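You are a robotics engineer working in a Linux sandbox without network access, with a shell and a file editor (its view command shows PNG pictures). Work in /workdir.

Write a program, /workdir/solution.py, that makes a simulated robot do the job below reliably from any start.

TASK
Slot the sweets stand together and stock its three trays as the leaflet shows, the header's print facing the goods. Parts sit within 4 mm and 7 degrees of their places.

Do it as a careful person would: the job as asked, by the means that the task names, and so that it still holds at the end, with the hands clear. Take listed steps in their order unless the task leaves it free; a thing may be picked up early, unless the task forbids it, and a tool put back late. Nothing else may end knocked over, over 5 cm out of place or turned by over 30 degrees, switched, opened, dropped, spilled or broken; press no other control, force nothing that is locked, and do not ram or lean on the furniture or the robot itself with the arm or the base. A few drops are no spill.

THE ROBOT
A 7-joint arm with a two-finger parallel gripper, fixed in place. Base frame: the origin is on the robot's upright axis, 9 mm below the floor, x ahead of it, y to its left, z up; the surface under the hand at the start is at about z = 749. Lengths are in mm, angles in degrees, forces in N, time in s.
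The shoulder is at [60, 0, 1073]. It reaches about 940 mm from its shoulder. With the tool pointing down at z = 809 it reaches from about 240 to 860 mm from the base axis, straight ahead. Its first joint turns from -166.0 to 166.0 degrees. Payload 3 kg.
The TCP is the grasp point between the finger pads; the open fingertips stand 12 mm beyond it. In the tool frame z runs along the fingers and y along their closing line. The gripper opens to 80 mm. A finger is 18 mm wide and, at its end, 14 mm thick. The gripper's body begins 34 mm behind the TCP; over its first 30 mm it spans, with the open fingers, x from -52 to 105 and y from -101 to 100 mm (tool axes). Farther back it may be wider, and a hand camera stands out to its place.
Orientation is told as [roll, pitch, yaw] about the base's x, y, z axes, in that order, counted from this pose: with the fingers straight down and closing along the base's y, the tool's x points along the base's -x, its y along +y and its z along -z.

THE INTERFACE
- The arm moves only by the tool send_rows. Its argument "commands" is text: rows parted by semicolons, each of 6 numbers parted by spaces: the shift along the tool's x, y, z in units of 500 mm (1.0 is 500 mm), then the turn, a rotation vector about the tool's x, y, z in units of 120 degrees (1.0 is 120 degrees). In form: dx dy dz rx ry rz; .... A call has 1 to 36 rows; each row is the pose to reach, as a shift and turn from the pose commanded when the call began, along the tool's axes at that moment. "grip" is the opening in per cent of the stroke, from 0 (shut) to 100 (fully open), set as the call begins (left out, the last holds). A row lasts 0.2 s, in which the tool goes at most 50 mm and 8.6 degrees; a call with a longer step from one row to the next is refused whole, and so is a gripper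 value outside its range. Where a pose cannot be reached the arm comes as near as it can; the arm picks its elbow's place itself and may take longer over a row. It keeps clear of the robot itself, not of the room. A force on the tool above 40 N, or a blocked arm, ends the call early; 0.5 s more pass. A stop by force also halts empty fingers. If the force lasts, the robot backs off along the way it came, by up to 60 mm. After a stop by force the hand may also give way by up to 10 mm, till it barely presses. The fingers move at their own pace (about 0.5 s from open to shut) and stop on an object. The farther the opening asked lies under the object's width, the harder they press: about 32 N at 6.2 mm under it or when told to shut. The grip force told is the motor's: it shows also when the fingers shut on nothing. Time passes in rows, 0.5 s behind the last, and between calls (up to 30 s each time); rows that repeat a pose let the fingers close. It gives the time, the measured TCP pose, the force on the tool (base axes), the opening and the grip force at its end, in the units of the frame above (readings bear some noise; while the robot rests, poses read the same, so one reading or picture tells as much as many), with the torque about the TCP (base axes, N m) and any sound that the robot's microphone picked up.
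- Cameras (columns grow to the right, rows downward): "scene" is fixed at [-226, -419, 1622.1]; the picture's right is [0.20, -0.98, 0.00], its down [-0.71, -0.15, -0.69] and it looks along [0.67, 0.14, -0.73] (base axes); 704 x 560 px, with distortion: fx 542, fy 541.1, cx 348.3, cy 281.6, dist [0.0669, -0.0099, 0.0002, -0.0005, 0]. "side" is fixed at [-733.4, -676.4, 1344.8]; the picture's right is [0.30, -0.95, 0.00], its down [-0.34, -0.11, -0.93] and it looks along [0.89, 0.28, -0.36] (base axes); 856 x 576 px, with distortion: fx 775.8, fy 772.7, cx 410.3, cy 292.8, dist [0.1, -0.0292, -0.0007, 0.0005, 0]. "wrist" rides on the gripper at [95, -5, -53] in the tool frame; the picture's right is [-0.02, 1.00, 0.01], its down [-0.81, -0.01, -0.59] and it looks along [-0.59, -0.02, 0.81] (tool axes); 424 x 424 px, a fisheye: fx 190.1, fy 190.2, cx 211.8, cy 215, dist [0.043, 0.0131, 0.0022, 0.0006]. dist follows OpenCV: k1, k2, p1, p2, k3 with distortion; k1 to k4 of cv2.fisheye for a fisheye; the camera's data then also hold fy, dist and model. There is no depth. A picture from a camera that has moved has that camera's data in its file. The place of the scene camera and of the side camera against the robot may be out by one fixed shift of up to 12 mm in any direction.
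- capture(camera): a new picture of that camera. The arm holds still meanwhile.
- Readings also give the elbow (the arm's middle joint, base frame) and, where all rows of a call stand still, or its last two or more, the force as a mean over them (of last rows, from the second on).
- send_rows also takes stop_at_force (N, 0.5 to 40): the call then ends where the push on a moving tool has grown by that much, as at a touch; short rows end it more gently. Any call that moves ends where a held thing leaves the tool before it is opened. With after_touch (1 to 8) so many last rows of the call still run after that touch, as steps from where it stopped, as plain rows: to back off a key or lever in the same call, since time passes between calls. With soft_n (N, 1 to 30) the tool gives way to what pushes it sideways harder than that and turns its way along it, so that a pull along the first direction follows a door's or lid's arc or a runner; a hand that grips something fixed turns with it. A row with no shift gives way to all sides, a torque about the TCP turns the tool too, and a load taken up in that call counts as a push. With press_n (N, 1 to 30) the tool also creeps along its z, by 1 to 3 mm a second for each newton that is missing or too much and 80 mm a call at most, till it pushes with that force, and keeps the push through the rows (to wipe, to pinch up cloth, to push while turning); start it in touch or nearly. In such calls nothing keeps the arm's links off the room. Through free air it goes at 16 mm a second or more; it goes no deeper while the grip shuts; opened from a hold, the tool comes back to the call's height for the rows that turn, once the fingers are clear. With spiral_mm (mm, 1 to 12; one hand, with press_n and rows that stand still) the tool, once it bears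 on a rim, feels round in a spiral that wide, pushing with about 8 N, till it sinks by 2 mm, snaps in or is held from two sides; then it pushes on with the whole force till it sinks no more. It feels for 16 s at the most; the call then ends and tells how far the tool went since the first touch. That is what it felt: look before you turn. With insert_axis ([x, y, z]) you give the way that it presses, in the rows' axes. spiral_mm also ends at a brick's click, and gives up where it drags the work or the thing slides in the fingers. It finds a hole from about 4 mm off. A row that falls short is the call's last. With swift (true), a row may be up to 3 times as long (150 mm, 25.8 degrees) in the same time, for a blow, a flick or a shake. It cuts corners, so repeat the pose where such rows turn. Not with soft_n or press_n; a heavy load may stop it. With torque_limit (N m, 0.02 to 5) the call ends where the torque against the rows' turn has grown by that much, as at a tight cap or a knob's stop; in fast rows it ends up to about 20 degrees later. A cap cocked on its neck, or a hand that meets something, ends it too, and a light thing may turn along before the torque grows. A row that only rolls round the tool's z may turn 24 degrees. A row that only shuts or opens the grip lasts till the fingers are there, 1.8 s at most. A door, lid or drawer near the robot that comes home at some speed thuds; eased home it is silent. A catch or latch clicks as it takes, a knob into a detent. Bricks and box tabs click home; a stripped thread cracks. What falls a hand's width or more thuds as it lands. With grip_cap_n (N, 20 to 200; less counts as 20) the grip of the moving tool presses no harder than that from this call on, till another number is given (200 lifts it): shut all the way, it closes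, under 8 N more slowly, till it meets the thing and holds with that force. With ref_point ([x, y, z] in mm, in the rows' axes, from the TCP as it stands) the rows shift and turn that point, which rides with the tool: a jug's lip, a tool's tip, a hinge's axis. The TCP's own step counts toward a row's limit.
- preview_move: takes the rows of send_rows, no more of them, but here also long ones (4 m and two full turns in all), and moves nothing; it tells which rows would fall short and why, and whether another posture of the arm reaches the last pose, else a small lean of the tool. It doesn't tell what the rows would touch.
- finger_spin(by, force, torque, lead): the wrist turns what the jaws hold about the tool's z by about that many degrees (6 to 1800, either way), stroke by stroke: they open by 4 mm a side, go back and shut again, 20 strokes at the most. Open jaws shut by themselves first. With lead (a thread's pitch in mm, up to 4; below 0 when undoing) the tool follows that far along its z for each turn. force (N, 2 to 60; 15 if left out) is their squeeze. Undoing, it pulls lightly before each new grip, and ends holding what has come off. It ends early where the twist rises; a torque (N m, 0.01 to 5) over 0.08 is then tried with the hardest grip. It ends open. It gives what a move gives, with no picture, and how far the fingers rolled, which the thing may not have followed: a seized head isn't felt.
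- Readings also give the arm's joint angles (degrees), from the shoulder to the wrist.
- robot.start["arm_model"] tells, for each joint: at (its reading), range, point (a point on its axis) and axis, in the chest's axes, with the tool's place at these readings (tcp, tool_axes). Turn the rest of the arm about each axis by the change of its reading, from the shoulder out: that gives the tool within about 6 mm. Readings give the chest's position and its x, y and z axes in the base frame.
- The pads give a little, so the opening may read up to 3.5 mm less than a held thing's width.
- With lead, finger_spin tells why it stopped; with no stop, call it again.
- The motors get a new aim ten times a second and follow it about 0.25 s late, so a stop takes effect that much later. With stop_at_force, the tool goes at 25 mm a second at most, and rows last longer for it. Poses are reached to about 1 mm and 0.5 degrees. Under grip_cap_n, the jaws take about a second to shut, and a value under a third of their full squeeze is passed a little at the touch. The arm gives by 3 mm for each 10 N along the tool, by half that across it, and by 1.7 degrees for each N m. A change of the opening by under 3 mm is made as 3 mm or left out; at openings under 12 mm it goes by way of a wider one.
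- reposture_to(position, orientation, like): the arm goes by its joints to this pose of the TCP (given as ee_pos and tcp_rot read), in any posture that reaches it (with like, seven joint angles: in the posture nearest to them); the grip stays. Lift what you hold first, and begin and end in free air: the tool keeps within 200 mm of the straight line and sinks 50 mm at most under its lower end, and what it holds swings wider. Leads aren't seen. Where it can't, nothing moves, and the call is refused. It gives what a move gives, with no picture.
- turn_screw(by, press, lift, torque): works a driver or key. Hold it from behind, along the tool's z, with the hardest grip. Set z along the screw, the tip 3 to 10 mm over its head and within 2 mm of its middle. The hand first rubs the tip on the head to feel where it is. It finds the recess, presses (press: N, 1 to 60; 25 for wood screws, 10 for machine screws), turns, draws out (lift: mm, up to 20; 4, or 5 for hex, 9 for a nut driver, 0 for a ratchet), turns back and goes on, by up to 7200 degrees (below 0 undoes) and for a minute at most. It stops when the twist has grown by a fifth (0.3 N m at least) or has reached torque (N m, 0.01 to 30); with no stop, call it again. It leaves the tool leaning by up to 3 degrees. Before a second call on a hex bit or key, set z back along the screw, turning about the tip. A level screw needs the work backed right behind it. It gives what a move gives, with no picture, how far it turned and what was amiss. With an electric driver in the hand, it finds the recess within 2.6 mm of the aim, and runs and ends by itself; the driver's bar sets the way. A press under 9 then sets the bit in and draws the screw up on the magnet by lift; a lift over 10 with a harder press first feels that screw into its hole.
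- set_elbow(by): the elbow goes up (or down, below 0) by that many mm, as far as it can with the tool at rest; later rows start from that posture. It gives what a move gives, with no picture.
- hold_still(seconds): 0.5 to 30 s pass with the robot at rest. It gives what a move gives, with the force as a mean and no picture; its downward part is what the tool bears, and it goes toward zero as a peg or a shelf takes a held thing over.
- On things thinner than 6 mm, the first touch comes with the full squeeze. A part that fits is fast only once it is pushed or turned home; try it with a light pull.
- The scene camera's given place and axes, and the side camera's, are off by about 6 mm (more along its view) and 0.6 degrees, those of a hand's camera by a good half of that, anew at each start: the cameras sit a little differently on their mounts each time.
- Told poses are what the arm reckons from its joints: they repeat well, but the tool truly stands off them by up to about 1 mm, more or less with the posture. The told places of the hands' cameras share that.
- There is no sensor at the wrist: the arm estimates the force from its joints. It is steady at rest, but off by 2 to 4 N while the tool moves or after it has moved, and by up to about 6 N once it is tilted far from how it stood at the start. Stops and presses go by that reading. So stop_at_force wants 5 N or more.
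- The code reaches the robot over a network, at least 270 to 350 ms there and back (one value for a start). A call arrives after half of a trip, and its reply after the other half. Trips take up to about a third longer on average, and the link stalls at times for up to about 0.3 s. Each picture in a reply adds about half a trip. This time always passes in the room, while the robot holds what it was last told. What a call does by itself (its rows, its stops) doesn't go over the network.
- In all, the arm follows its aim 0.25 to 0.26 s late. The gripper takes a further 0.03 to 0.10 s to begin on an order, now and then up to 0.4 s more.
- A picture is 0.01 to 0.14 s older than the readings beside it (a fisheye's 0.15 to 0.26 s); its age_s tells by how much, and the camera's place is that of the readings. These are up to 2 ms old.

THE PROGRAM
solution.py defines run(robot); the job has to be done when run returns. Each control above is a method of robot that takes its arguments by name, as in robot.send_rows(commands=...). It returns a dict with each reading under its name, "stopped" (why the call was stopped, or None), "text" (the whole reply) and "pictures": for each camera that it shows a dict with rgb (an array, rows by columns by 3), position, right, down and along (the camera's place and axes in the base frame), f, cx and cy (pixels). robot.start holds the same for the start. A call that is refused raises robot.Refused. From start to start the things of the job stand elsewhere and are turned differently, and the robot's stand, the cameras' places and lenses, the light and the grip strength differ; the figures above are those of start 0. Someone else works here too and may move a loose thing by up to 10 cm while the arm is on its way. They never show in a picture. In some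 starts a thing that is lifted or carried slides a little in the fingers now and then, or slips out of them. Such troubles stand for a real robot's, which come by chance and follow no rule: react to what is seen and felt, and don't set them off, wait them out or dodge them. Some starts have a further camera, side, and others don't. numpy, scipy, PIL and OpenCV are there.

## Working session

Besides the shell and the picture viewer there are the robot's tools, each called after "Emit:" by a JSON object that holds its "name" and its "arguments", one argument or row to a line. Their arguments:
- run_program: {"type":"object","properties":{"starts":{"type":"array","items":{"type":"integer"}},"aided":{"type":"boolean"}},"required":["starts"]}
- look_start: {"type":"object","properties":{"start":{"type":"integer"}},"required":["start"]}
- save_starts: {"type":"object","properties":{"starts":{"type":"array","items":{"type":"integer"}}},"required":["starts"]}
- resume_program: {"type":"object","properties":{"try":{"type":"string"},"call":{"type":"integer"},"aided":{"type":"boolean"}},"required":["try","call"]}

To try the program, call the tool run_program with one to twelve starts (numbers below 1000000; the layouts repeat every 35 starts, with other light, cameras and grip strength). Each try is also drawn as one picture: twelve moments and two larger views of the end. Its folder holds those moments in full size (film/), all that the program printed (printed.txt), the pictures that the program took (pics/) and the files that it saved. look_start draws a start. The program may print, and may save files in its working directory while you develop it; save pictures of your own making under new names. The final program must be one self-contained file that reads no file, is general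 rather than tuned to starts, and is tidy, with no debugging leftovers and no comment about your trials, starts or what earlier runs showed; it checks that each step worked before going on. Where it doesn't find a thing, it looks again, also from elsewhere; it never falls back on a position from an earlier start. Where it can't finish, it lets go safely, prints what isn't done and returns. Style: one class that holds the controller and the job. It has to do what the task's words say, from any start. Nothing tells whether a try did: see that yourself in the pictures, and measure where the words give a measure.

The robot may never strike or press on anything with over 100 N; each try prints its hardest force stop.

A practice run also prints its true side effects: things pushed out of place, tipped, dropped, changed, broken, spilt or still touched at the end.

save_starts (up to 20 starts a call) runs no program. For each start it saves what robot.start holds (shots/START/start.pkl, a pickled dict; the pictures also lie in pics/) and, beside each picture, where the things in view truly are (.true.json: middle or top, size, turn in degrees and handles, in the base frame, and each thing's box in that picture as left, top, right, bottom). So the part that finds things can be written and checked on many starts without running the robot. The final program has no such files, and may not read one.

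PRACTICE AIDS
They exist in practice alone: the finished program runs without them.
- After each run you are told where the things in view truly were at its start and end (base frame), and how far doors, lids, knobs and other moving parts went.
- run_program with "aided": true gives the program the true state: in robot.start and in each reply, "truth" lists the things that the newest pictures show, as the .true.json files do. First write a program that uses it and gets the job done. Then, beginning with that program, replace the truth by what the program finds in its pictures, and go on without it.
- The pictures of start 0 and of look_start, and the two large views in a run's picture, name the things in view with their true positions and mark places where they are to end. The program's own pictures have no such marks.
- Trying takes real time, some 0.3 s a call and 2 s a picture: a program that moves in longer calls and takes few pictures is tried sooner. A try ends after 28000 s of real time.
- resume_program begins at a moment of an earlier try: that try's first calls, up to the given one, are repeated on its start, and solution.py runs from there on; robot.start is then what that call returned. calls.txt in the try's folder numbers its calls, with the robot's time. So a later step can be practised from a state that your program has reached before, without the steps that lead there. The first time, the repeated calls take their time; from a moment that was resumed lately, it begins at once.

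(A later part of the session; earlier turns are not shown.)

```bash
cd /workdir && cat src/c_see.py src/d_move.py
```

```text
class Setback(Exception):
    """A step that did not work out."""


class SweetsStand:
    """The controller and the job."""

    def __init__(self, robot):
        self.robot = robot
        self.reading = robot.start
        self.tool = told_pose(robot.start)
        self.mount = inv(self.tool) @ camera_pose(robot.start["pictures"]["wrist"])
        self.shoulder = np.add(robot.start["chest position"], robot.start["arm_model"]["point"][1])
        self.table = 742.0
        self.scale = 0.96
        self.mount_error = {name: np.eye(4) for name in robot.start["pictures"]}
        scene = robot.start["pictures"]["scene"]
        eye, along = np.array(scene["position"]), np.array(scene["along"])
        self.middle = eye + along * (self.table - eye[2]) / along[2]
        self.parts = []
        self.base = self.rack = self.leaflet = self.stock = self.area = None
        self.rack_drawn = False
        self.steps = []
        self.held = self.grip = None

    # ---------------------------------------------------------------------------------- seeing

    def note_tool(self, pose):
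        if self.held:
            self.held.pose = pose @ inv(self.tool) @ self.held.pose
        self.tool = pose

    def sized(self, pose):
        """The map from the drawing's sizes in a part's frame to the base frame."""
        return pose @ np.diag([self.scale] * 3 + [1])

    def offset(self, x=0.0, y=0.0, z=0.0):
        """A shift by lengths of the drawing."""
        return shift(*self.scale * np.array([x, y, z]))

    def look(self, camera="wrist"):
        """A new picture, with its camera's pose and the pixels that show the room."""
        lens = self.robot.capture(camera=camera)["pictures"][camera]
        rgb = np.asarray(lens["rgb"], np.float32)
        told = camera_pose(lens)
        if camera == "wrist":
            self.note_tool(told @ inv(self.mount))
        rows, columns = np.indices(rgb.shape[:2])
        ring = np.hypot(columns - lens["cx"], rows - lens["cy"]).astype(int)
        light = np.bincount(ring.ravel(), rgb.mean(2).ravel()) / np.bincount(ring.ravel()).clip(1)
        clear = np.pad((ring < np.flatnonzero(light > 15).max() - 4)[3:-3, 3:-3], 3)
        return Record(camera=camera, lens=lens, told=told, rgb=cv2.GaussianBlur(rgb, (0, 0), 0.6),
                      clear=clear.astype(np.uint8), tool=self.tool, opening=self.reading["width"])

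    def eye(self, view):
        return view.told @ self.mount_error[view.camera]

    def pixels(self, view, points):
        return project(view.lens, carried(inv(self.eye(view)), points))

    def in_sight(self, view, points, parts):
        """Which of the points the picture shows, past the hand and the given parts."""
        eye = self.eye(view)[:3, 3]
        pixels = self.pixels(view, points).round().astype(int)
        columns, rows = pixels.clip(0, np.array(view.clear.shape[::-1]) - 1).T
        seen = view.clear[rows, columns] > 0
        bodies = [(view.tool, hand_boxes(view.opening)[:10] + [[-2], [2]])]
        for pose, boxes in bodies + [(self.sized(part.pose), part.shape.boxes) for part in parts]:
            back = inv(pose)
            local, origin = carried(back, points[seen]), carried(back, eye)
            hidden = blocked([(boxes[:, 0].min(0), boxes[:, 1].max(0))], local, origin)
            hidden[hidden] = blocked(boxes, local[hidden], origin)
            seen[seen] = ~hidden
        return seen

    def edges(self, view, part, others):
        """The points on a part's edges that a picture shows, and the edges' directions."""
        points, ways, size = part.shape.points, part.shape.ways, part.shape.size
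        pose = self.sized(part.pose)
        if part.shape.round:
            eye = carried(inv(pose), self.eye(view)[:3, 3])
            spread = np.degrees(np.arccos(min(1, size[0] / 2 / norm(eye[:2]))))
            line = np.linspace([size[0] / 2, 0, 2], [size[0] / 2, 0, size[2] - 2], 36)
            sides = [carried(turn(Z * (heading(eye) + a)), line) for a in (spread, -spread)]
            points, ways = np.vstack([points] + sides), np.vstack([ways, np.tile(Z, (72, 1))])
        points = carried(pose, points)
        seen = self.in_sight(view, points, others)
        return points[seen], ways[seen] @ part.pose[:3, :3].T

    def match(self, view, points, ways, reach):
        """For points on edges: how far off the picture's nearest edge is, in pixels, how much
        that counts, and how the pixel moves across the edge when the point moves."""
        pixels = self.pixels(view, points)
        slopes = np.stack([self.pixels(view, points + 0.01 * e) - pixels for e in np.eye(3)], -1) * 100
        along = np.einsum("nij,nj->ni", slopes, ways)
        length = norm(along, axis=1) + 1e-9
        along /= length[:, None]
        across = along[:, ::-1] * [1, -1]
        steps = np.arange(-reach - 1, reach + 1.1, 0.5)
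        line = pixels[:, None] + steps[:, None] * across[:, None]
        profile = sum(sample(view.rgb, line + k * along[:, None], cv2.INTER_CUBIC) for k in (-1, 0, 1)) / 3
        contrast = norm(profile[:, 2:] - profile[:, :-2], axis=2)
        contrast *= np.sqrt(100 / (profile.mean((1, 2)) + 15))[:, None]
        before, at, after, steps = contrast[:, :-2], contrast[:, 1:-1], contrast[:, 2:], steps[2:-2]
        merit = (at >= before) * (at > after) * np.sqrt((at - 2).clip(0)) * np.exp(-(steps / reach) ** 2)
        best = np.arange(len(points)), merit.argmax(1)
        before, at, after = before[best], at[best], after[best]
        miss = steps[best[1]] + (0.25 * (after - before) / (2 * at - before - after).clip(1e-6)).clip(-1, 1)
        share = length.clip(0, 1)
        a, b = cKDTree(pixels).query_pairs(3, output_type="ndarray").T
        gap = abs(((pixels[a] - pixels[b]) * across[a]).sum(1))
        crowded = (gap > 0.4) & (gap < 2.5) & (abs((across[a] * across[b]).sum(1)) > 0.7)
        share[np.r_[a[crowded], b[crowded]]] *= 0.15
        return Record(miss=miss, share=share, sure=((at - 3) / 5).clip(0, 1) * (merit[best] > 0),
                      slope=np.einsum("ni,nij->nj", across, slopes))

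    def fit(self, groups, views, spread, reaches=(8, 5, 3, 2, 2), pivot=None, rig=(0,) * 8):
        """Moves each rigid group of parts till its edges lie on those of the pictures.

        spread tells how far a group may be off along and about the axes of the pivot, which is its
        first part unless given. rig tells the same of the camera's mount, then of the kit's size
        and of the table's height. Gives for each group the share of its edges that was found."""
        moved = [part for group in groups for part in group]
        scene = moved + [part for part in self.parts if part not in moved]
        spreads = np.r_[rig, np.tile(spread, len(groups))]
        gone = np.zeros(len(spreads))
        for reach in reaches:
            pivots = [group[0].pose if pivot is None else pivot for group in groups]
            rows, matches, owners = [], [], []
            for view, (number, group) in itertools.product(views, enumerate(groups)):
                points, ways = map(np.vstack, zip(*[self.edges(view, p, scene) for p in group]))
                if len(points) < 6:
                    continue
                found = self.match(view, points, ways, reach)
                row = np.zeros((len(points), len(spreads)))
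                for first, sign, frame in ((0, -1, self.eye(view)), (8 + 6 * number, 1, pivots[number])):
                    lever = np.radians(np.cross(points - frame[:3, 3], found.slope))
                    row[:, first:first + 6] = sign * np.hstack([found.slope @ frame[:3, :3], lever @ frame[:3, :3]])
                row[:, 6] = (found.slope * (points - pivots[number][:3, 3])).sum(1)
                row[:, 7] = found.slope[:, 2]
                rows.append(row * spreads)
                matches.append([found.miss, found.share, found.sure])
                owners.append(np.full(len(points), number))
            if not rows:
                return np.zeros(len(groups))
            rows, (miss, share, sure) = np.vstack(rows), np.hstack(matches)
            left = miss
            for width in (0.6, 0.4, 0.25, 0.2):
                weighted = rows.T * share * sure / (1 + (left / (width * reach)) ** 2)
                step = np.linalg.solve(weighted @ rows + np.eye(len(gone)), weighted @ miss - gone)
                left = miss - rows @ step
            gone += step
            step *= spreads
            self.mount_error[views[0].camera] = self.mount_error[views[0].camera] @ motion(step[:6])
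            self.scale *= 1 + step[6]
            self.table += step[7]
            for group, frame, six in zip(groups, pivots, step[8:].reshape(-1, 6)):
                change = shift(z=step[7]) @ about(frame, motion(six))
                for part in group:
                    part.pose = change @ shift(*step[6] * (part.pose - frame)[:3, 3]) @ part.pose
        owners = np.concatenate(owners)
        hits = np.bincount(owners, share * sure * (abs(left) < 1), len(groups))
        return hits / (np.bincount(owners, share, len(groups)) + 3)

    def plan_view(self, views, grid, height):
        """The pictures laid on a level plane: their tints, their weights and the edges' directions."""
        points = grid + Z * (self.table + height * self.scale)
        coarse = points[::3, ::3]
        tints, weights, edges = [], [], 0
        for view in views:
            rgb = sample(view.rgb, self.pixels(view, points))
            seen = self.in_sight(view, coarse.reshape(-1, 3), []).reshape(coarse.shape[:2])
            rays = self.eye(view)[:3, 3] - coarse
            weight = cv2.erode(seen.astype(np.uint8), None) * (
                view.lens["f"] ** 2 * rays[..., 2] / norm(rays, axis=2) ** 3).clip(0, 1) ** 1.5
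            weight = cv2.resize(weight.astype(np.float32), rgb.shape[1::-1])
            slope = cv2.Sobel(rgb, -1, 1, 0) + 1j * cv2.Sobel(rgb, -1, 0, 1)
            edges = edges + weight * (slope ** 2).sum(2) / ((abs(slope) ** 2).sum(2) + 35 * (rgb.mean(2) + 15))
            tints.append(tint(rgb))
            weights.append(weight)
        total = sum(weights) + 1e-4
        return Record(tints=np.array(tints), weights=np.array(weights) / total, edges=edges / total)

    def search(self, views, centre, radius, wanted, cell=3.0, count=4):
        """The likeliest poses on the table for each wanted thing, the best first, with a score.

        A wanted thing has edge points with their directions, level patches of known colour and the
        headings to be tried."""
        line = np.arange(-radius, radius, cell)
        grid = np.stack(np.meshgrid(centre[0] + line, centre[1] + line, [0]), -1)[:, :, 0]
        plans = {}

        def plan(height):
            if height not in plans:
                plans[height] = self.plan_view(views, grid, height)
            return plans[height]

        def gather(image, points, weights, yaw):
            cells = carried(turn(Z * yaw), points)[:, :2] * self.scale / cell
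            half = int(abs(cells).max()) + 2
            kernel = np.zeros((2 * half + 1,) * 2, np.float32)
            for corner in itertools.product((0, 1), repeat=2):
                near = np.floor(cells).astype(int) + corner
                np.add.at(kernel, tuple(near.T[::-1] + half), weights * (1 - abs(cells - near)).prod(1))
            return cv2.filter2D(image, -1, kernel, borderType=cv2.BORDER_CONSTANT)

        results = []
        for thing in wanted:
            heights = thing.points[:, 2].round()
            alike = [(plan(h).weights * likeness(plan(h).tints, colour)).sum(0)
                     for points, colour in thing.patches for h in [points[0, 2].round()]]
            best, best_yaw = np.zeros((2,) + grid.shape[:2], np.float32)
            for yaw in thing.yaws:
                ways = ((thing.ways @ [1, 1j, 0]) * np.exp(1j * np.radians(yaw + 90))) ** 2 / len(heights)
                score = sum(gather(half(plan(h).edges).astype(np.float32), thing.points[heights == h],
                                   half(ways[heights == h]), yaw)
                            for h in np.unique(heights) for half in (np.real, np.imag))
                for image, (points, _) in zip(alike, thing.patches):
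                    score *= gather(image, points, 1 / len(points), yaw)
                best_yaw[score > best] = yaw
                best = np.maximum(best, score)
            found = []
            for _ in range(count):
                row, column = np.unravel_index(best.argmax(), best.shape)
                pose = shift(*grid[row, column] + Z * self.table) @ turn(Z * best_yaw[row, column])
                found.append((float(best[row, column]), pose))
                cv2.circle(best, (int(column), int(row)), int(22 / cell), 0, -1)
            results.append(found)
        return results

    @staticmethod
    def outline(model, colour):
        """What to search for to find a thing by its top."""
        level = (model.points[:, 2] > model.size[2] - 0.1) & (abs(model.ways[:, 2]) < 0.1)
        step = 180 if model.round else np.clip(600 / model.size[:2].max(), 2.5, 12)
        return Record(points=model.points[level], ways=model.ways[level],
                      patches=[(top_face(model), colour)], yaws=np.arange(0, 180, step))

    # ---------------------------------------------------------------------------------- moving

    def stance(self, pose):
        """A tool pose as the arm sees it: radius, bearing, height, two leans and the twist."""
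        way = pose[:3, 3] - self.shoulder
        local = turn(-heading(way) * Z) @ pose @ FINGERS_DOWN
        lean = tilt(local[:3, 2])
        twist = wrapped(heading((turn(-lean) @ local)[:3, 0]) - MID_TWIST) + MID_TWIST
        return np.array([norm(way[:2]), heading(way), way[2], lean[0], lean[1], twist])

    def posed(self, stance):
        radius, bearing, height, sideways, inward, twist = stance
        return (shift(*self.shoulder) @ turn(bearing * Z) @ shift(radius, 0, height)
                @ turn([sideways, inward, 0]) @ turn(twist * Z) @ FINGERS_DOWN)

    def arm(self, pose):
        """Where the top of the hand, the wrist and the elbow are at a tool pose."""
        top = carried(pose, -HAND_LENGTH * Z)
        across = np.cross(pose[:3, 2], np.cross(pose[:3, 2], top - self.shoulder))
        wrist = top + WRIST_OFFSET * across / norm(across)
        way = wrist - self.shoulder
        span = norm(way)
        bend = np.arccos(np.clip((UPPER_ARM ** 2 + span ** 2 - FOREARM ** 2) / (2 * UPPER_ARM * span), -1, 1))
        up = Z - way * way[2] / span ** 2
        return top, wrist, self.shoulder + UPPER_ARM * (np.cos(bend) * way / span + np.sin(bend) * up / norm(up))

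    def strain(self, pose):
        """A cost that grows as a tool pose nears the arm's limits, and is endless beyond them."""
        _, wrist, elbow = self.arm(pose)
        _, bearing, _, sideways, inward, twist = self.stance(pose)
        span = norm(wrist - self.shoulder)
        ahead, _, up = carried(turn(-bearing * Z), wrist - elbow)
        bend = np.degrees(np.arctan2(ahead, -up)) - FOREARM_KINK + inward
        swing = np.degrees(np.arctan2(abs(sideways), max(abs(bend), 12)))
        slack = min(SPAN[1] - span, span - SPAN[0], bend - LEAST_BEND - 0.6 * abs(sideways),
                    TWIST - swing - abs(twist - MID_TWIST))
        return 25 / (slack + 5) + swing / 15 + abs(twist) / 200 if slack > 0 else np.inf

    def within_reach(self, stance):
        """The stance, moved in or out as far as it takes for the arm to span it."""
        stance = np.array(stance, float)
        for _ in range(3):
            span = norm(self.arm(self.posed(stance))[1] - self.shoulder)
            stance[0] += np.clip(span, *SPAN) - span
        return stance

    def relief(self, margin, without=None, floor=0):
        """A map of how high things stand over the table, each of them widened by a margin."""
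        columns = []
        for part in self.parts:
            if part is not without:
                corners = carried(self.sized(part.pose), box_corners(part.shape.boxes))
                columns += [corners.reshape(-1, 3)] if part.shape.round else list(corners)
        heights = np.zeros((2 * ROOM, 2 * ROOM), np.float32)
        for corners in sorted(columns, key=lambda corners: corners[:, 2].max()):
            outline = cv2.convexHull(((corners[:, :2] + ROOM) * 16).astype(np.int32))
            height = corners[:, 2].max() - self.table
            cv2.fillConvexPoly(heights, outline, height, shift=4)
            cv2.polylines(heights, [outline], True, height, 2 * margin - 1, shift=4)
        return Record(heights=heights, margin=margin, floor=floor)

    def overlap(self, relief, points):
        """How far the points have to rise to be clear of everything by the map's margin."""
        columns, rows = (points[:, :2] + ROOM + 0.5).astype(int).clip(0, 2 * ROOM - 1).T
        return (relief.heights[rows, columns].clip(relief.floor) - points[:, 2]).max() + self.table + relief.margin

    def bulk(self, pose, opening):
        """Points on the hand and the forearm at a tool pose."""
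        top, wrist, elbow = self.arm(pose)
        links = np.vstack([top, np.linspace(wrist, elbow, 9)[:4]])
        return np.vstack([carried(pose, hand_skin(round(opening))), (links[:, None] + LINK).reshape(-1, 3)])

    def stepped(self, goal, point=(0, 0, 0), weights=np.eye(2), give=0.3):
        """The motors go by whole millimetres along the base's axes and by TURN_STEP about them.
        Gives the pose on that grid which takes a point of the tool nearest to where the goal has it."""
        angles = amount(goal @ inv(self.tool))[3:]
        options = []
        for turns in itertools.product((-1, 0, 1), repeat=3):
            turned = ((angles / TURN_STEP).round() + turns) * TURN_STEP
            pose = about(shift(*self.tool[:3, 3]), turn(turned)) @ self.tool
            way = carried(goal, point) - carried(pose, point)
            for steps in way.round() + list(itertools.product((-1, 0, 1), (-1, 0, 1), [0])):
                options.append((norm(np.r_[weights @ (steps - way)[:2], (turned - angles) / give]), shift(*steps) @ pose))
        return min(options, key=lambda option: option[0])[1]

    def send(self, poses, **options):
        """Takes the tool through the poses. Tells whether it got to the end."""
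        for first in range(0, len(poses), 30):
            rows = [amount(inv(self.tool) @ pose) / ROW_UNITS for pose in poses[first:first + 30]]
            self.reading = self.robot.send_rows(
                commands="; ".join(" ".join(f"{v:.6f}" for v in row) for row in rows), **options)
            self.note_tool(told_pose(self.reading))
            if self.reading["stopped"] or "out of reach" in self.reading["text"]:
                return False
        return True

    def slide(self, *goals, step=20, **options):
        """Takes the tool to the goals in straight lines."""
        poses = [self.tool]
        for goal in goals:
            start = poses[-1]
            way = amount(inv(start) @ goal)
            count = int(max(norm(way[:3]) / step, norm(way[3:]) / min(step, 7.5))) + 1
            poses += [start @ motion(way * (k + 1) / count) for k in range(count)]
        return self.send(poses[1:] + poses[-1:], **options)

    def set_fingers(self, opening, **options):
        self.send([self.tool] * 5, grip=min(100.0, 100 * opening / STROKE), **options)

    def route(self, goal):
        """Poses to a goal over everything in the way, straight up and down at the ends. Goods may
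        have been moved, so the route is above their height everywhere."""
        relief = self.relief(TRAVEL_MARGIN, self.held, GOODS_HEIGHT)
        load = np.zeros((0, 3))
        if self.held:
            load = carried(inv(self.tool) @ self.sized(self.held.pose), skin(self.held.shape.boxes, 8))
        start, end = self.stance(self.tool), self.stance(goal)
        way = end - start
        length = norm([way[0], np.radians(way[1]) * max(start[0], end[0]), way[2]])
        path = np.linspace(start, end, int(max(length / 30, (abs(way[1] + way[5]) + norm(way[3:5])) / 6)) + 2)
        for stance in path:
            for _ in range(2):
                stance[:] = self.within_reach(stance)
                pose = self.posed(stance)
                points = np.vstack([self.bulk(pose, self.reading["width"]), carried(pose, load)])
                stance[2] += max(0, self.overlap(relief, points))
        path[:, 2] = arch(path[:, 2])
        rise, fall = [np.linspace(low, [*low[:2], high[2], *low[3:]], int(abs(high[2] - low[2]) / 40) + 2)
                      for low, high in ((start, path[0]), (end, path[-1]))]
        return [self.posed(self.within_reach(stance)) for stance in [*rise[1:-1], *path, *fall[-2:0:-1]]] + [goal]

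    def travel(self, goal):
        for _ in range(3):
            if self.slide(*self.route(goal), step=45):
                return
            if self.reading["stopped"]:
                break
            self.unwind()
        raise Setback("the arm did not get where it should")

    def rest_pose(self):
        return self.posed([500, self.stance(self.tool)[1], self.table + 480 - self.shoulder[2], 0, 0, 0])

    def unwind(self):
        """Gives the arm its plain posture back, high above the table."""
        stance = self.stance(self.tool)
        self.slide(*self.route(self.posed([500, stance[1], self.table + 480 - self.shoulder[2], 0, 0, stance[5] / 2])))
        if self.tool[2, 3] < self.table + 400:
            raise Setback("the arm is stuck")
        pose = self.rest_pose()
        self.reading = self.robot.reposture_to(position=pose[:3, 3].tolist(), orientation=[0, 0, stance[1]],
                                               like=[stance[1], 0, 0, 105, 0, 75, 0])
        self.note_tool(told_pose(self.reading))

    def vantage(self, target, distance, twist=0.0, sideways=0.0, inward=0.0):
        """A free tool pose from which the hand's camera looks at a point."""
        pose = self.posed([0, heading(target - self.shoulder), 0, sideways, inward, twist])
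        pose = shift(*target - carried(pose, CAMERA + distance * SIGHT)) @ pose
        relief = self.relief(2 * TRAVEL_MARGIN, self.held, GOODS_HEIGHT)
        for _ in range(2):
            pose = self.posed(self.within_reach(self.stance(pose)))
            pose = shift(z=max(0, self.overlap(relief, self.bulk(pose, STROKE)))) @ pose
        return pose

    def look_from(self, pose):
        self.travel(pose)
        return self.look()
```

```bash
cd /workdir && cat src/e_find.py
```

```text
    # --------------------------------------------------------------------------------- finding

    def sweep(self, radius=500, twist=0):
        """Pictures of the whole table, which lies round the middle of the scene camera's view."""
        bearing = heading(self.middle - self.shoulder)
        side = 1 if self.stance(self.tool)[1] < bearing else -1
        height = self.table + 370 - self.shoulder[2]
        return [self.look_from(self.posed([radius, bearing + side * aside, height, 0, 0, twist]))
                for aside in (-55, -33, -11, 11, 33, 55)]

    def survey(self):
        """Finds every thing of the job, with more pictures from elsewhere for those that are missed."""
        self.set_fingers(STROKE)
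        views = self.sweep()
        sweeps = [(620, 60), (420, -60)]
        for what, find in [("base", self.find_base), ("leaflet", self.find_leaflet),
                           ("base's front", self.measure_base), ("rack", self.find_rack),
                           ("trays and goods", self.find_loose), ("order of the goods", self.read_leaflet)]:
            while not find(views):
                if not sweeps:
                    raise Setback(f"cannot make out the {what}")
                views += self.sweep(*sweeps.pop(0))
        self.area = Delaunay([part.pose[:2, 3] for part in self.parts])

    def find_base(self, views):
        found, = self.search(views, self.middle, 480, [self.outline(BASE, COLOURS["base"])], cell=6)
        self.base = new_part("base", found[0][1])
        self.base.seat = np.eye(4)
        return self.fit([[self.base]], views, (20, 20, 0, 0, 0, 5), WIDE, rig=RIG)[0] > 0.5

    def find_leaflet(self, views):
        foot = np.linspace(-Y, Y, 200) * SHEET_WIDTH / 2
        ends = np.vstack([patch(10, side * (SHEET_WIDTH / 2 + 25), 12, 14, 0) for side in (1, -1)])
        wanted = Record(points=foot, ways=np.tile(Y, (200, 1)), yaws=np.arange(0, 360, 2.5), patches=[
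            (patch(10, 0, 12, SHEET_WIDTH - 30, 0), COLOURS["paper"]),
            (patch(-14, 0, 12, SHEET_WIDTH, 0), COLOURS["table"]), (ends, COLOURS["table"])])
        scale = self.scale
        for _, pose in self.search(views, self.base.pose[:3, 3], 850, [wanted], cell=5, count=6)[0]:
            self.leaflet = new_part("leaflet", pose @ turn(-SHEET_SLOPE * Y))
            quality, = self.fit([[self.leaflet]], views, (15, 15, 15, 2, 4, 2), WIDE, rig=(0,) * 6 + (0.04, 0))
            self.leaflet.pose[:3, :3] *= self.scale / scale
            self.scale = scale
            if quality > 0.6:
                self.parts.append(self.leaflet)
                return True
        return False

    def measure_base(self, views):
        """Looks at the base from all sides, which calibrates the camera and shows the front's red strip."""
        views += [self.look_from(self.vantage(self.base.pose[:3, 3], *how)) for how in [
            (300, 180), (300, 90), (340, 0, 25), (340, 0, 0, -25), (340, 0, -25), (300, -90)]]
        quality, = self.fit([[self.base]], views, (20, 20, 0, 0, 0, 5), WIDE, rig=RIG)
        strip = np.linspace([-100.5, -100, 9], [-100.5, 100, 9], 20)
        front, back = [self.shows(views, self.base, carried(turn(a * Z), strip), "print") for a in (0, 180)]
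        if back > front:
            self.base.pose = self.base.pose @ turn(180 * Z)
        if quality > 0.6:
            self.parts.append(self.base)
        return quality > 0.6

    def colours(self, views, part, points):
        """The tints of those points of a part that the pictures show."""
        points = carried(self.sized(part.pose), points)
        return np.vstack([tint(sample(view.rgb, self.pixels(view, points[None]))[0])[
            self.in_sight(view, points, [part] + self.parts)] for view in views])

    def shows(self, views, part, points, colour):
        """How much the points of a part look like a colour, from 0 to 1."""
        alike = likeness(self.colours(views, part, points), COLOURS[colour])
        return alike.sum() / (len(alike) + 1)

    def nearest(self, views, pose, count=6):
        """The pictures that show a place best."""
        place = pose[None, :3, 3]
        return sorted(views, key=lambda view: (not self.in_sight(view, place, [])[0],
                                               norm(self.eye(view)[:3, 3] - place)))[:count]

    def find_rack(self, views):
        """Finds the header by its top edge and tries the ways in which the boards can stand beside it."""
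        wanted = self.outline(HEADER, COLOURS["wood"])
        wanted.points = wanted.points + RACK_FLOOR * Z
        wanted.patches = [(patch(0, 0, 2, 260, 85), COLOURS["wood"])]
        tries = []
        for _, pose in self.search(views, self.base.pose[:3, 3], 650, [wanted], count=6)[0]:
            near = self.nearest(views, pose)
            for side, way in itertools.product((0, 180), repeat=2):
                rack = pose @ turn(side * Z) @ self.offset(-RACK_PITCH)
                slots = [rack @ self.offset(x * RACK_PITCH, 0, RACK_FLOOR) for x in (1, 0, -1)]
                group = [new_part("rack", rack), new_part("header", slots[0])]
                group += [new_part("side board", slot @ turn((90 + way) * Z)) for slot in slots[1:]]
                tries.append((self.fit([group], near, (10, 15, 0, 0, 0, 3), (8, 5, 3, 2))[0], group, near))
        _, group, near = max(tries, key=lambda one: one[0])
        qualities = self.fit([[part] for part in group], near, (3, 3, 0, 0, 0, 0.5), (4, 3, 2, 2))
        if qualities.min() < 0.3:
            return False
        self.parts += group
        self.rack, header = group[:2]
        if not self.print_in_front(views, header):
            header.pose = header.pose @ turn(180 * Z)
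        return True

    def print_in_front(self, views, header):
        face = carried(shift(-2.3, 0, 60) @ turn(90 * Y), patch(0, 0, 50, 220, 0))
        front, back = [self.shows(views, header, points, "print") - self.shows(views, header, points, "wood")
                       for points in (face, face * [-1, 1, 1])]
        print("   print", front, back)
        return front > back

    def find_loose(self, views, centre=None, radius=700):
        """Finds the trays and goods that are not known. Tells whether all are known now."""
        missing = Counter(LOOSE) - Counter(part.name for part in self.parts)
        wanted = [self.outline(SHAPES[name], COLOURS[name]) for name in missing]
        tries = []
        for name, found in zip(missing, self.search(views, self.middle if centre is None else centre, radius, wanted)):
            for score, pose in found:
                part = new_part(name, pose)
                quality, = self.fit([[part]], self.nearest(views, pose), (8, 8, 0, 0, 0, 8), (3, 2, 2))
                if quality > 0.6:
                    tries.append((score * quality ** 2, part))
        for _, part in sorted(tries, key=lambda one: -one[0]):
            if missing[part.name] and not any(self.clash(part, other) for other in self.parts):
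                missing[part.name] -= 1
                self.parts.append(part)
        return not +missing

    def clash(self, part, other, depth=2):
        """Whether two parts would be in the same place."""
        points = carried(inv(self.sized(other.pose)) @ self.sized(part.pose),
                         np.vstack([skin(part.shape.boxes, 12), part.shape.boxes.mean(1)]))
        return depth_in(other.shape.boxes, points).max() > depth

    def read_leaflet(self, views):
        """Reads off the leaflet's view from above which goods go into which pocket."""
        panel = carried(self.sized(self.leaflet.pose), PANEL)
        view = self.look_from(self.vantage(panel, 230, inward=-15))
        self.fit([[self.leaflet]], [view], (6, 6, 6, 1, 2, 1), WIDE)

        def printed(points):
            return sample(view.rgb, self.pixels(view, carried(self.sized(self.leaflet.pose), points)))

        paper = np.median(printed(PANEL + patch(0, 65, 60, 6, 0)[None])[0], axis=0)
        spot = patch(0, 0, 4, 8, 0)
        readings = []
        for slip in itertools.product(range(-9, 10), range(-9, 10), [0]):
            stock, worst = [], 0
            for tier in TIERS:
                spots = PANEL + slip + PANEL_SCALE * np.array([[[tier.x, y, 0]] for y in tier.pockets]) + spot
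                seen = tint(printed(spots) * 255 / paper)
                unlike = norm(seen[:, None] - tint([[COLOURS[name]] for name in tier.stock]), axis=3).mean(2)
                pockets, goods = linear_sum_assignment(unlike)
                stock.append([tier.stock[k] for k in goods])
                worst += unlike[pockets, goods].mean() / len(TIERS)
            readings.append((worst, stock))
        worst, self.stock = min(readings)
        return worst < 0.3

    def stand(self):
        return [part for part in self.parts if part.seat is not None]

    def group_of(self, part):
        """The part with all that moves with it; what stands on the table comes first."""
        racked = [self.rack] + [p for p in self.parts if p.shape in (BOARD, HEADER) and p.seat is None
                                and norm((p.pose - self.rack.pose)[:3, 3]) < 45]
        return next((group for group in (self.stand(), racked) if part in group), [part])

    def strays(self, views, place, radius):
        """Fits the things round a place anew, and gives the groups that the pictures show to have gone."""
        gone = []
        for part in self.parts:
            group = self.group_of(part)
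            if part is self.leaflet or part is not group[0] or norm(part.pose[:2, 3] - place[:2]) > radius:
                continue
            shown = max(sum(len(self.edges(view, p, self.parts)[0]) for p in group) for view in views)
            if shown > 0.25 * sum(len(p.shape.points) for p in group):
                poses = [p.pose for p in group]
                if self.fit([group], self.nearest(views, part.pose), ON_TABLE, NEAR)[0] < 0.5:
                    gone.append(group)
                    for p, pose in zip(group, poses):
                        p.pose = pose
        return gone

    def follow(self, group, views):
        """Finds the stand or the rack again after it has been moved."""
        back = inv(self.sized(group[0].pose))
        points = np.vstack([carried(back @ self.sized(p.pose), p.shape.points) for p in group])
        ways = np.vstack([p.shape.ways @ (inv(group[0].pose) @ p.pose)[:3, :3].T for p in group])
        level = (abs(ways[:, 2]) < 0.1) & (points[:, 2] > 10)
        points[:, 2] = (points[:, 2] / 3).round() * 3
        wanted = Record(points=points[level], ways=ways[level], patches=[],
                        yaws=heading(group[0].pose[:3, 0]) + np.arange(-60, 61, 2.5))
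        seats = [inv(group[0].pose) @ part.pose for part in group]
        tries = []
        for _, pose in self.search(views, group[0].pose[:3, 3], 300, [wanted], count=6)[0]:
            copy = [new_part(part.name, pose @ seat) for part, seat in zip(group, seats)]
            known, self.parts = self.parts, [part for part in self.parts if part not in group]
            tries.append((self.fit([copy], views, ON_TABLE)[0], copy))
            self.parts = known
        quality, copy = max(tries, key=lambda one: one[0])
        if quality > 0.5:
            for part, found in zip(group, copy):
                part.pose = found.pose
        return quality > 0.5

    def take_stock(self, place):
        """Looks round a place, then farther afield, till every thing is known again."""
        place = np.array([*place[:2], self.table])
        views = [self.look_from(self.vantage(place, 320, twist)) for twist in (90, 0, -70)]
        for sweep in [None, (500, 0), (620, 60)]:
            views += self.sweep(*sweep) if sweep else []
            gone = self.strays(views, place, np.inf if sweep else 250)
            self.parts = [part for part in self.parts if [part] not in gone or part in (self.base, self.rack)]
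            followed = [self.follow(group, self.nearest(views, group[0].pose))
                        for group in gone if group[0] in self.parts]
            if self.find_loose(views, *(self.middle, 700) if sweep else (place, 300)) and all(followed):
                return
```

```bash
cd /workdir && cat src/f_handle.py
```

```text
    # -------------------------------------------------------------------------------- planning

    def access(self, reliefs, pose, width, plays, drop=0.0):
        """The cheapest way to have the hand round a part at a tool pose: its cost, the fingers'
        opening and how far above the pose the hand has to stay."""
        strain = max(self.strain(pose), self.strain(shift(z=HOVER + 20) @ pose))
        ways = [(np.inf, 0, 0)]
        for play in plays if strain < np.inf else ():
            opening = np.clip(width + play, 12.5, STROKE)
            points = self.bulk(pose, opening)
            rise = max(0, self.overlap(reliefs[0], points))
            if rise <= drop:
                tight = sum(3 * (self.overlap(relief, points) - relief.margin > rise) for relief in reliefs[1:])
                ways.append((strain + tight + rise / 2 + 16 / play, opening, rise))
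        return min(ways)

    def plan(self, part, goal, start=None):
        """The best way to hold a part both where it is and at a goal, or None."""
        how = HANDLING[part.shape]
        start = part.pose if start is None else start
        reliefs = [self.relief(margin, part) for margin in (1, 3, 7)]
        best = None
        for way in sorted(how.holds, key=lambda way: way.cost):
            bound = (best.cost if best else np.inf) - way.cost
            pose, width = self.offset(*way.place) @ way.pose, way.width * self.scale
            if bound < 3:
                break
            (taking, opening, _), first = min(
                (self.access(reliefs, start @ turn(a * Z) @ pose, width, (18, 12, 6)), a) for a in how.twins)
            if taking >= bound:
                continue
            (putting, release, rise), last = min(
                (self.access(reliefs, goal @ turn(a * Z) @ pose, width, (10, 5), how.drop), a) for a in how.twins)
            if taking + putting < bound:
                best = Record(part=part, cost=way.cost + taking + putting, hold=turn(first * Z) @ pose, width=width,
                              twin=turn((last - first) * Z), opening=opening, release=release, rise=rise)
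        return best

    # -------------------------------------------------------------------------------- handling

    def feel(self, goal):
        """Goes slowly to a pose unless the tool touches something; one stop alone may be noise."""
        return any(self.slide(self.stepped(goal), step=5, stop_at_force=9) for _ in range(2))

    def pick(self, plan):
        part = plan.part
        self.set_fingers(plan.opening)
        grasp = part.pose @ plan.hold
        high = self.overlap(self.relief(TRAVEL_MARGIN, floor=GOODS_HEIGHT), self.bulk(grasp, plan.opening))
        for height in (high, HOVER) if high > HOVER + 25 else (max(high, HOVER),):
            above = self.posed(self.within_reach(self.stance(shift(z=height) @ part.pose @ plan.hold)))
            if height < high:
                self.slide(above)
            else:
                self.travel(above)
            view = self.look()
            if (self.strays([view], part.pose[:3, 3], 160)
                    or self.fit([[part]], [view], (1, 1, 0, 0, 0, 1), (4, 3, 2))[0] < 0.5
                    or norm((part.pose @ plan.hold - grasp)[:3, 3]) > 6):
                raise Setback(f"things have moved round the {part.name}")
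        if not self.feel(part.pose @ plan.hold):
            raise Setback(f"something is in the way of the {part.name}")
        self.set_fingers(0, grip_cap_n=HANDLING[part.shape].squeeze)
        print("   width", self.reading["width"], round(plan.width, 1), self.reading["finger_force"])
        if abs(self.reading["width"] - plan.width) > min(4, plan.width / 2):
            self.set_fingers(plan.opening)
            raise Setback(f"the fingers missed the {part.name}")
        slip = amount(inv(self.tool) @ part.pose @ plan.hold) * [1, 0, 1, 0, 1, 0]
        self.held, self.grip = part, motion(slip) @ inv(plan.hold)
        part.pose, part.seat = self.tool @ self.grip, None

    def sight_held(self, view):
        """Fits the held part: close to how it was gripped, unless it has plainly slid since."""
        part = self.held
        if self.reading["width"] < 1.5:
            raise Setback(f"the {part.name} slipped out")
        frame = shift(*self.tool[:3, 3]) @ turn((heading(self.tool[:3, 1]) - 90) * Z)
        gripped = part.pose = self.tool @ self.grip
        firm, = self.fit([[part]], [view], (0.3, 0.25, 0.05, 0.1, 0.2, 0.1), (3, 2, 2), frame)
        best, pose = firm + HANDLING[part.shape].doubt, part.pose
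        for angle in (0, 2.5, -2.5, 5, -5, 8, -8):
            part.pose = about(frame, turn(angle * Y)) @ gripped
            quality, = self.fit([[part]], [view], (4, 0.25, 4, 0.1, 4, 0.1), WIDE, frame)
            if quality > best:
                best, pose, self.grip = quality, part.pose, inv(self.tool) @ part.pose
        part.pose = pose

    def fit_stand(self, views):
        if self.fit([self.stand()], views, (3, 3, 0.3, 0, 0, 1), NEAR)[0] < 0.5:
            raise Setback("the stand has moved")

    def sight(self, support):
        """Sees in one picture where the held part is and where it is to go."""
        view = self.look()
        self.sight_held(view)
        self.fit_stand([view])
        if support.shape not in (BASE, BOARD):
            self.fit([[support]], [view], HANDLING[support.shape].play, (3, 2, 2))

    def release(self, opening):
        self.held = None
        self.set_fingers(opening)
        self.slide(shift(z=HOVER) @ self.tool, step=8)

    def support(self, model, place):
        """The part of the stand that bears a part at a place on the base."""
        bearer = next((tier.shape for tier in TIERS if tier.goods is model), BASE if model is BOARD else BOARD)
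        return min((part for part in self.stand() if part.shape is bearer),
                   key=lambda part: norm(part.seat[:3, 3] - place))

    def entries(self, plan, seat):
        """The held part's gates, with the parts that they lead into, and its tipped pose on the
        base. The end of a tray or of the header that is away from the camera goes first."""
        how = HANDLING[plan.part.shape]
        flip = turn(180 * Z * (plan.hold[1, 0] > 0.5))
        entries = []
        for gate in how.gates:
            point = carried(flip, gate.point) * self.scale
            place = carried(self.offset(z=gate.rim) @ seat @ plan.twin, point)
            support = self.support(plan.part.shape, place)
            entries.append(Record(gate=gate, point=point, support=support, nudges=iter(NUDGES),
                                  rim=carried(inv(support.seat), place)))
        return entries, seat @ plan.twin @ about(flip, turn(how.tip))

    def gap(self, entry):
        """The way from a gate's point on the held part to its rim."""
        return carried(entry.support.pose, entry.rim) - carried(self.held.pose, entry.point)

    def passed(self, entry):
        return self.gap(entry)[2] > entry.gate.depth / 2

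    def enter(self, entry, tipped):
        """One try to pass a gate. The arm gives where the part meets the rim; it is then lifted again."""
        part, axes = self.held, self.base.pose[:2, :2]
        nudge = next(entry.nudges, None)
        if nudge is None:
            raise Setback(f"the {part.name} does not go in")
        point = carried(inv(self.tool) @ part.pose, entry.point)
        goal = self.tool if tipped is None else self.base.pose @ tipped @ inv(part.pose) @ self.tool
        target = carried(entry.support.pose, entry.rim) + [*axes @ (nudge * entry.gate.search), 2.5]
        above = self.stepped(shift(*target - carried(goal, point)) @ goal, point, (axes / entry.gate.slack).T,
                             0.01 if tipped is None else (0.5, 0.5, 0.3))
        stroke = entry.gate.depth + 2.5
        self.slide(above, above, shift(z=-stroke) @ above, step=2, stop_at_force=2 * entry.gate.depth)
        print("   gate", entry.gate.point[1:], nudge.round(1), self.passed(entry), (-self.gap(entry) @ self.base.pose[:3, :3]).round(1), "stop" if self.reading["stopped"] else self.reading["ft_force"][2])
        if not self.passed(entry):
            self.slide(shift(z=round(self.gap(entry)[2] + 4) if self.reading["stopped"] else stroke + 1) @ self.tool)

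    def insert(self, plan, seat):
        """Takes the held part to its seat, through one gate after the other, and lets go."""
        part = plan.part
        entries, tipped = self.entries(plan, seat)
        rim = entries[0].gate.rim * self.scale + 2.1 * norm(HANDLING[part.shape].tip)

        def over(height):
            return shift(z=height) @ self.base.pose @ tipped @ inv(part.pose) @ self.tool

        points = carried(self.sized(self.base.pose @ tipped), skin(part.shape.boxes, 4))
        high = max(rim + 8, self.overlap(self.relief(8, part), points)) + 12
        self.travel(over(high))
        self.sight(entries[0].support)
        self.slide(self.stepped(over(high)))
        if not self.feel(over(rim + 4)):
            raise Setback(f"something is in the place of the {part.name}")
        while not all(map(self.passed, entries)):
            self.sight(entries[0].support)
            entry = next((entry for entry in entries if not self.passed(entry)), entries[-1])
            self.enter(entry, tipped if entry is entries[0] else None)

        level = self.base.pose @ seat @ plan.twin
        level[:2, 3] = part.pose[:2, 3]
        for force in (10, 22):
            goal = shift(z=plan.rise - (1.5 if part.name in GOODS else 3)) @ level @ inv(part.pose) @ self.tool
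            if len(entries) == 1:
                goal = shift(z=round((goal - self.tool)[2, 3])) @ self.tool
            if (self.slide(self.stepped(goal, (inv(self.tool) @ part.pose)[:3, 3]), step=2, stop_at_force=force)
                    or (part.pose - level)[2, 3] < plan.rise + 1):
                break
        print("   off", amount(about(inv(self.base.pose @ seat), part.pose @ inv(self.base.pose @ seat @ plan.twin))).round(1), self.reading["ft_force"])
        self.release(plan.release)
        part.pose, part.seat = level, seat
        if part.name in GOODS:
            self.check_seats([part], [self.look()])
        else:
            self.inspect()
        if part.seat is None:
            raise Setback(f"the {part.name} does not sit right")

    def check_seats(self, parts, views):
        """Fits parts of the stand in and over their seats; those that are not in them lose their seat."""
        self.fit_stand(views)
        for part in parts:
            how, seated = HANDLING[part.shape], part.pose
            rim = how.gates[-1].rim
            fits = [(self.fit([[part]], views, how.play, NEAR)[0] + 0.1, part.pose)]
            for lift, angles in [(rim / 2, how.askew), (rim / 2, -how.askew), (rim, 0 * X)]:
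                part.pose = seated @ motion([0, 0, lift, *angles])
                fits.append((self.fit([[part]], views, (2,) * 6, NEAR)[0], part.pose))
            quality, part.pose = max(fits, key=lambda one: one[0])
            error = carried(inv(self.base.pose @ part.seat), part.pose[:3, 3])
            print("   sits", part.name, np.round([f[0] for f in fits], 2), error.round(1), (tilt(part.pose[:3, 2]) @ self.base.pose[:3, :3]).round(1)[:2])
            highest = abs(error[2]) + abs(part.pose[2, :2]) @ part.shape.size[:2] / 2
            if quality < 0.55 or norm(error[:2]) > 7 or highest > 3.5 or norm(tilt(part.pose[:3, 2])) > 5:
                part.seat = None

    def inspect(self):
        """Looks at the stand from above each of its sides and checks all that is in it."""
        views = []
        for y in SIDES:
            target = carried(self.sized(self.base.pose), [20, 0.8 * y, 90])
            twist = self.stance(shift(*target - self.base.pose[:3, 3]) @ self.base.pose @ FINGERS_DOWN)[5]
            views.append(self.look_from(self.vantage(target, 270, np.clip(twist, -90, 180))))
        self.fit_stand(views)
        self.fit([[self.base]], views, ON_TABLE, (3, 2, 2))
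        self.check_seats(self.stand()[1:], views)
        return views

    def set_down(self, plan, spot):
        """Stands the held part on the table."""
        def over(height):
            return shift(z=height) @ spot @ plan.twin @ inv(self.held.pose) @ self.tool

        self.travel(over(20))
        self.sight_held(self.look())
        self.slide(over(15), over(-3), step=2, stop_at_force=8)
        self.release(plan.release)
        plan.part.pose = spot @ plan.twin

    def free_spots(self, part):
        """Upright poses on the table that are within easy reach, those with most room first."""
        others = np.vstack([carried(self.sized(p.pose), skin(p.shape.boxes, 15))[:, :2]
                            for p in self.parts if p is not part])
        grid = self.shoulder[:2] + [radius * turn(bearing * Z)[:2, 0]
                                    for radius in range(440, 720, 25) for bearing in range(-120, 120, 3)]
        grid = grid[self.area.find_simplex(grid) >= 0]
        room = cKDTree(others).query(grid)[0].clip(0, part.shape.size[1] / 2 + 100)
        order = np.argsort(norm(grid - part.pose[:2, 3], axis=1) / 20 - room)
        return [shift(*grid[k], self.table) @ turn(yaw * Z) for k in order[:12:4] for yaw in range(0, 180, 30)]

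    def move_aside(self, part, goal=None):
        """Takes a part to a free spot, and to one from which it can be taken to its goal, if given."""
        for spot in self.free_spots(part):
            plan = self.plan(part, spot)
            if plan and (goal is None or self.plan(part, goal, spot)):
                self.pick(plan)
                self.set_down(plan, spot)
                return True
        return False

    def draw_rack(self):
        """Draws the rack a little nearer by one of its boards, if a part in it is hard to reach."""
        group = self.group_of(self.rack)
        centre = shift(*self.rack.pose[:3, 3])
        inward = (self.shoulder - centre[:3, 3]) * [1, 1, 0]

        def effort(change):
            return sum(min(way.cost + max(self.strain(shift(z=z) @ change @ part.pose @ self.offset(*way.place) @ way.pose)
                                          for z in (0, HOVER + 40))
                           for way in HANDLING[part.shape].holds) for part in group[1:])

        bound = effort(np.eye(4)) - 14
        moves = []
        for pull, angle in itertools.product((0, 14, 28, 40), (0, -8, 8, -16, 16, -22, 22)):
            change = shift(*pull * inward / norm(inward)) @ about(centre, turn(angle * Z))
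            cost = pull / 8 + abs(angle) / 4
            if cost + 8 < bound:
                moves.append((cost + effort(change), change))
        for cost, change in sorted(moves, key=lambda move: move[0]):
            if cost >= bound:
                return
            if any(self.clash(new_part(part.name, change @ part.pose), other, -8)
                   for part in group for other in self.parts if other not in group):
                continue
            plans = [plan for part in group[1:] if (plan := self.plan(part, part.pose))]
            if plans:
                plan = min(plans, key=lambda plan: plan.cost)
                print("   draw", amount(inv(centre) @ change @ centre).round(), cost, bound)
                self.pick(plan)
                start = self.tool
                self.feel(shift(z=2) @ change @ self.tool)
                self.release(plan.opening)
                for part in group:
                    part.pose = change @ (part.pose if part is not plan.part else start @ self.grip)
                return

    # --------------------------------------------------------------------------------- the job

    def list_steps(self):
        """The leaflet's steps; each has the names and seats of the parts that it adds."""
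        self.steps = [[("side board", self.offset(0, y, SLOT_FLOOR)) for y in SIDES[::-1]]]
        self.steps += [[(tier.tray, self.offset(tier.x, 0, SLOT_FLOOR + tier.z))] for tier in TIERS]
        self.steps += [[("header", self.offset(POST, 0, SLOT_FLOOR + 130))]]
        self.steps += [[(name, self.offset(tier.x, y, SLOT_FLOOR + tier.z + POCKET_FLOOR))
                        for name, y in zip(stock, tier.pockets)] for tier, stock in zip(TIERS, self.stock)]

    def open_steps(self):
        steps = [[(name, seat) for name, seat in step if not any(part.seat is seat for part in self.parts)]
                 for step in self.steps]
        return [step for step in steps if step]

    def spare(self, name):
        return [part for part in self.parts if part.name == name and part.seat is None]

    def clear_surroundings(self):
        """Moves those goods away that the hand could not get at once the stand is up."""
        coming = [new_part(name, self.base.pose @ seat) for step in self.open_steps() for name, seat in step
                  if name not in GOODS]
        for part in [part for part in self.parts if coming and part.name in GOODS and part.seat is None]:
            if norm((part.pose - self.base.pose)[:2, 3]) < 300:
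                known, self.parts = self.parts, self.parts + coming
                plan = self.plan(part, part.pose)
                self.parts = known
                if plan is None or plan.cost > 30:
                    self.move_aside(part)

    def add_part(self, step):
        """Puts in one of the parts of a step, or makes it possible to."""
        for name, seat in step:
            plans = [plan for part in self.spare(name) if (plan := self.plan(part, self.base.pose @ seat))]
            if plans:
                plan = min(plans, key=lambda plan: plan.cost)
                self.pick(plan)
                self.slide(shift(z=25) @ self.tool, step=6)
                self.insert(plan, seat)
                return
        for name, seat in step:
            if any(self.move_aside(part, self.base.pose @ seat) for part in self.spare(name) if name in LOOSE):
                return
        wanted = [part for name, _ in step for part in self.spare(name)]
        beside = [(norm((part.pose - other.pose)[:2, 3]) - other.shape.size[1] / 2, part)
                  for other in wanted for name in set(LOOSE) for part in self.spare(name) if part not in wanted]
        if not any(far < 130 and self.move_aside(part) for far, part in sorted(beside, key=lambda one: one[0])):
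            raise Setback(f"cannot get hold of the {step[0][0]}")

    def build(self):
        setbacks = 0
        while self.open_steps():
            try:
                if max(abs(self.reading["joint angles"][k]) for k in (2, 4)) > 80:
                    self.unwind()
                if len(self.group_of(self.rack)) == 4 and not self.rack_drawn:
                    self.draw_rack()
                    self.rack_drawn = True
                self.clear_surroundings()
                self.add_part(self.open_steps()[0])
            except Setback as setback:
                print("SETBACK", setback)
                setbacks += 1
                if setbacks > 3 or (self.held and self.reading["width"] > 1.5):
                    raise
                if self.held:
                    self.parts.remove(self.held)
                    self.held = None
                self.take_stock(self.tool[:3, 3])
```

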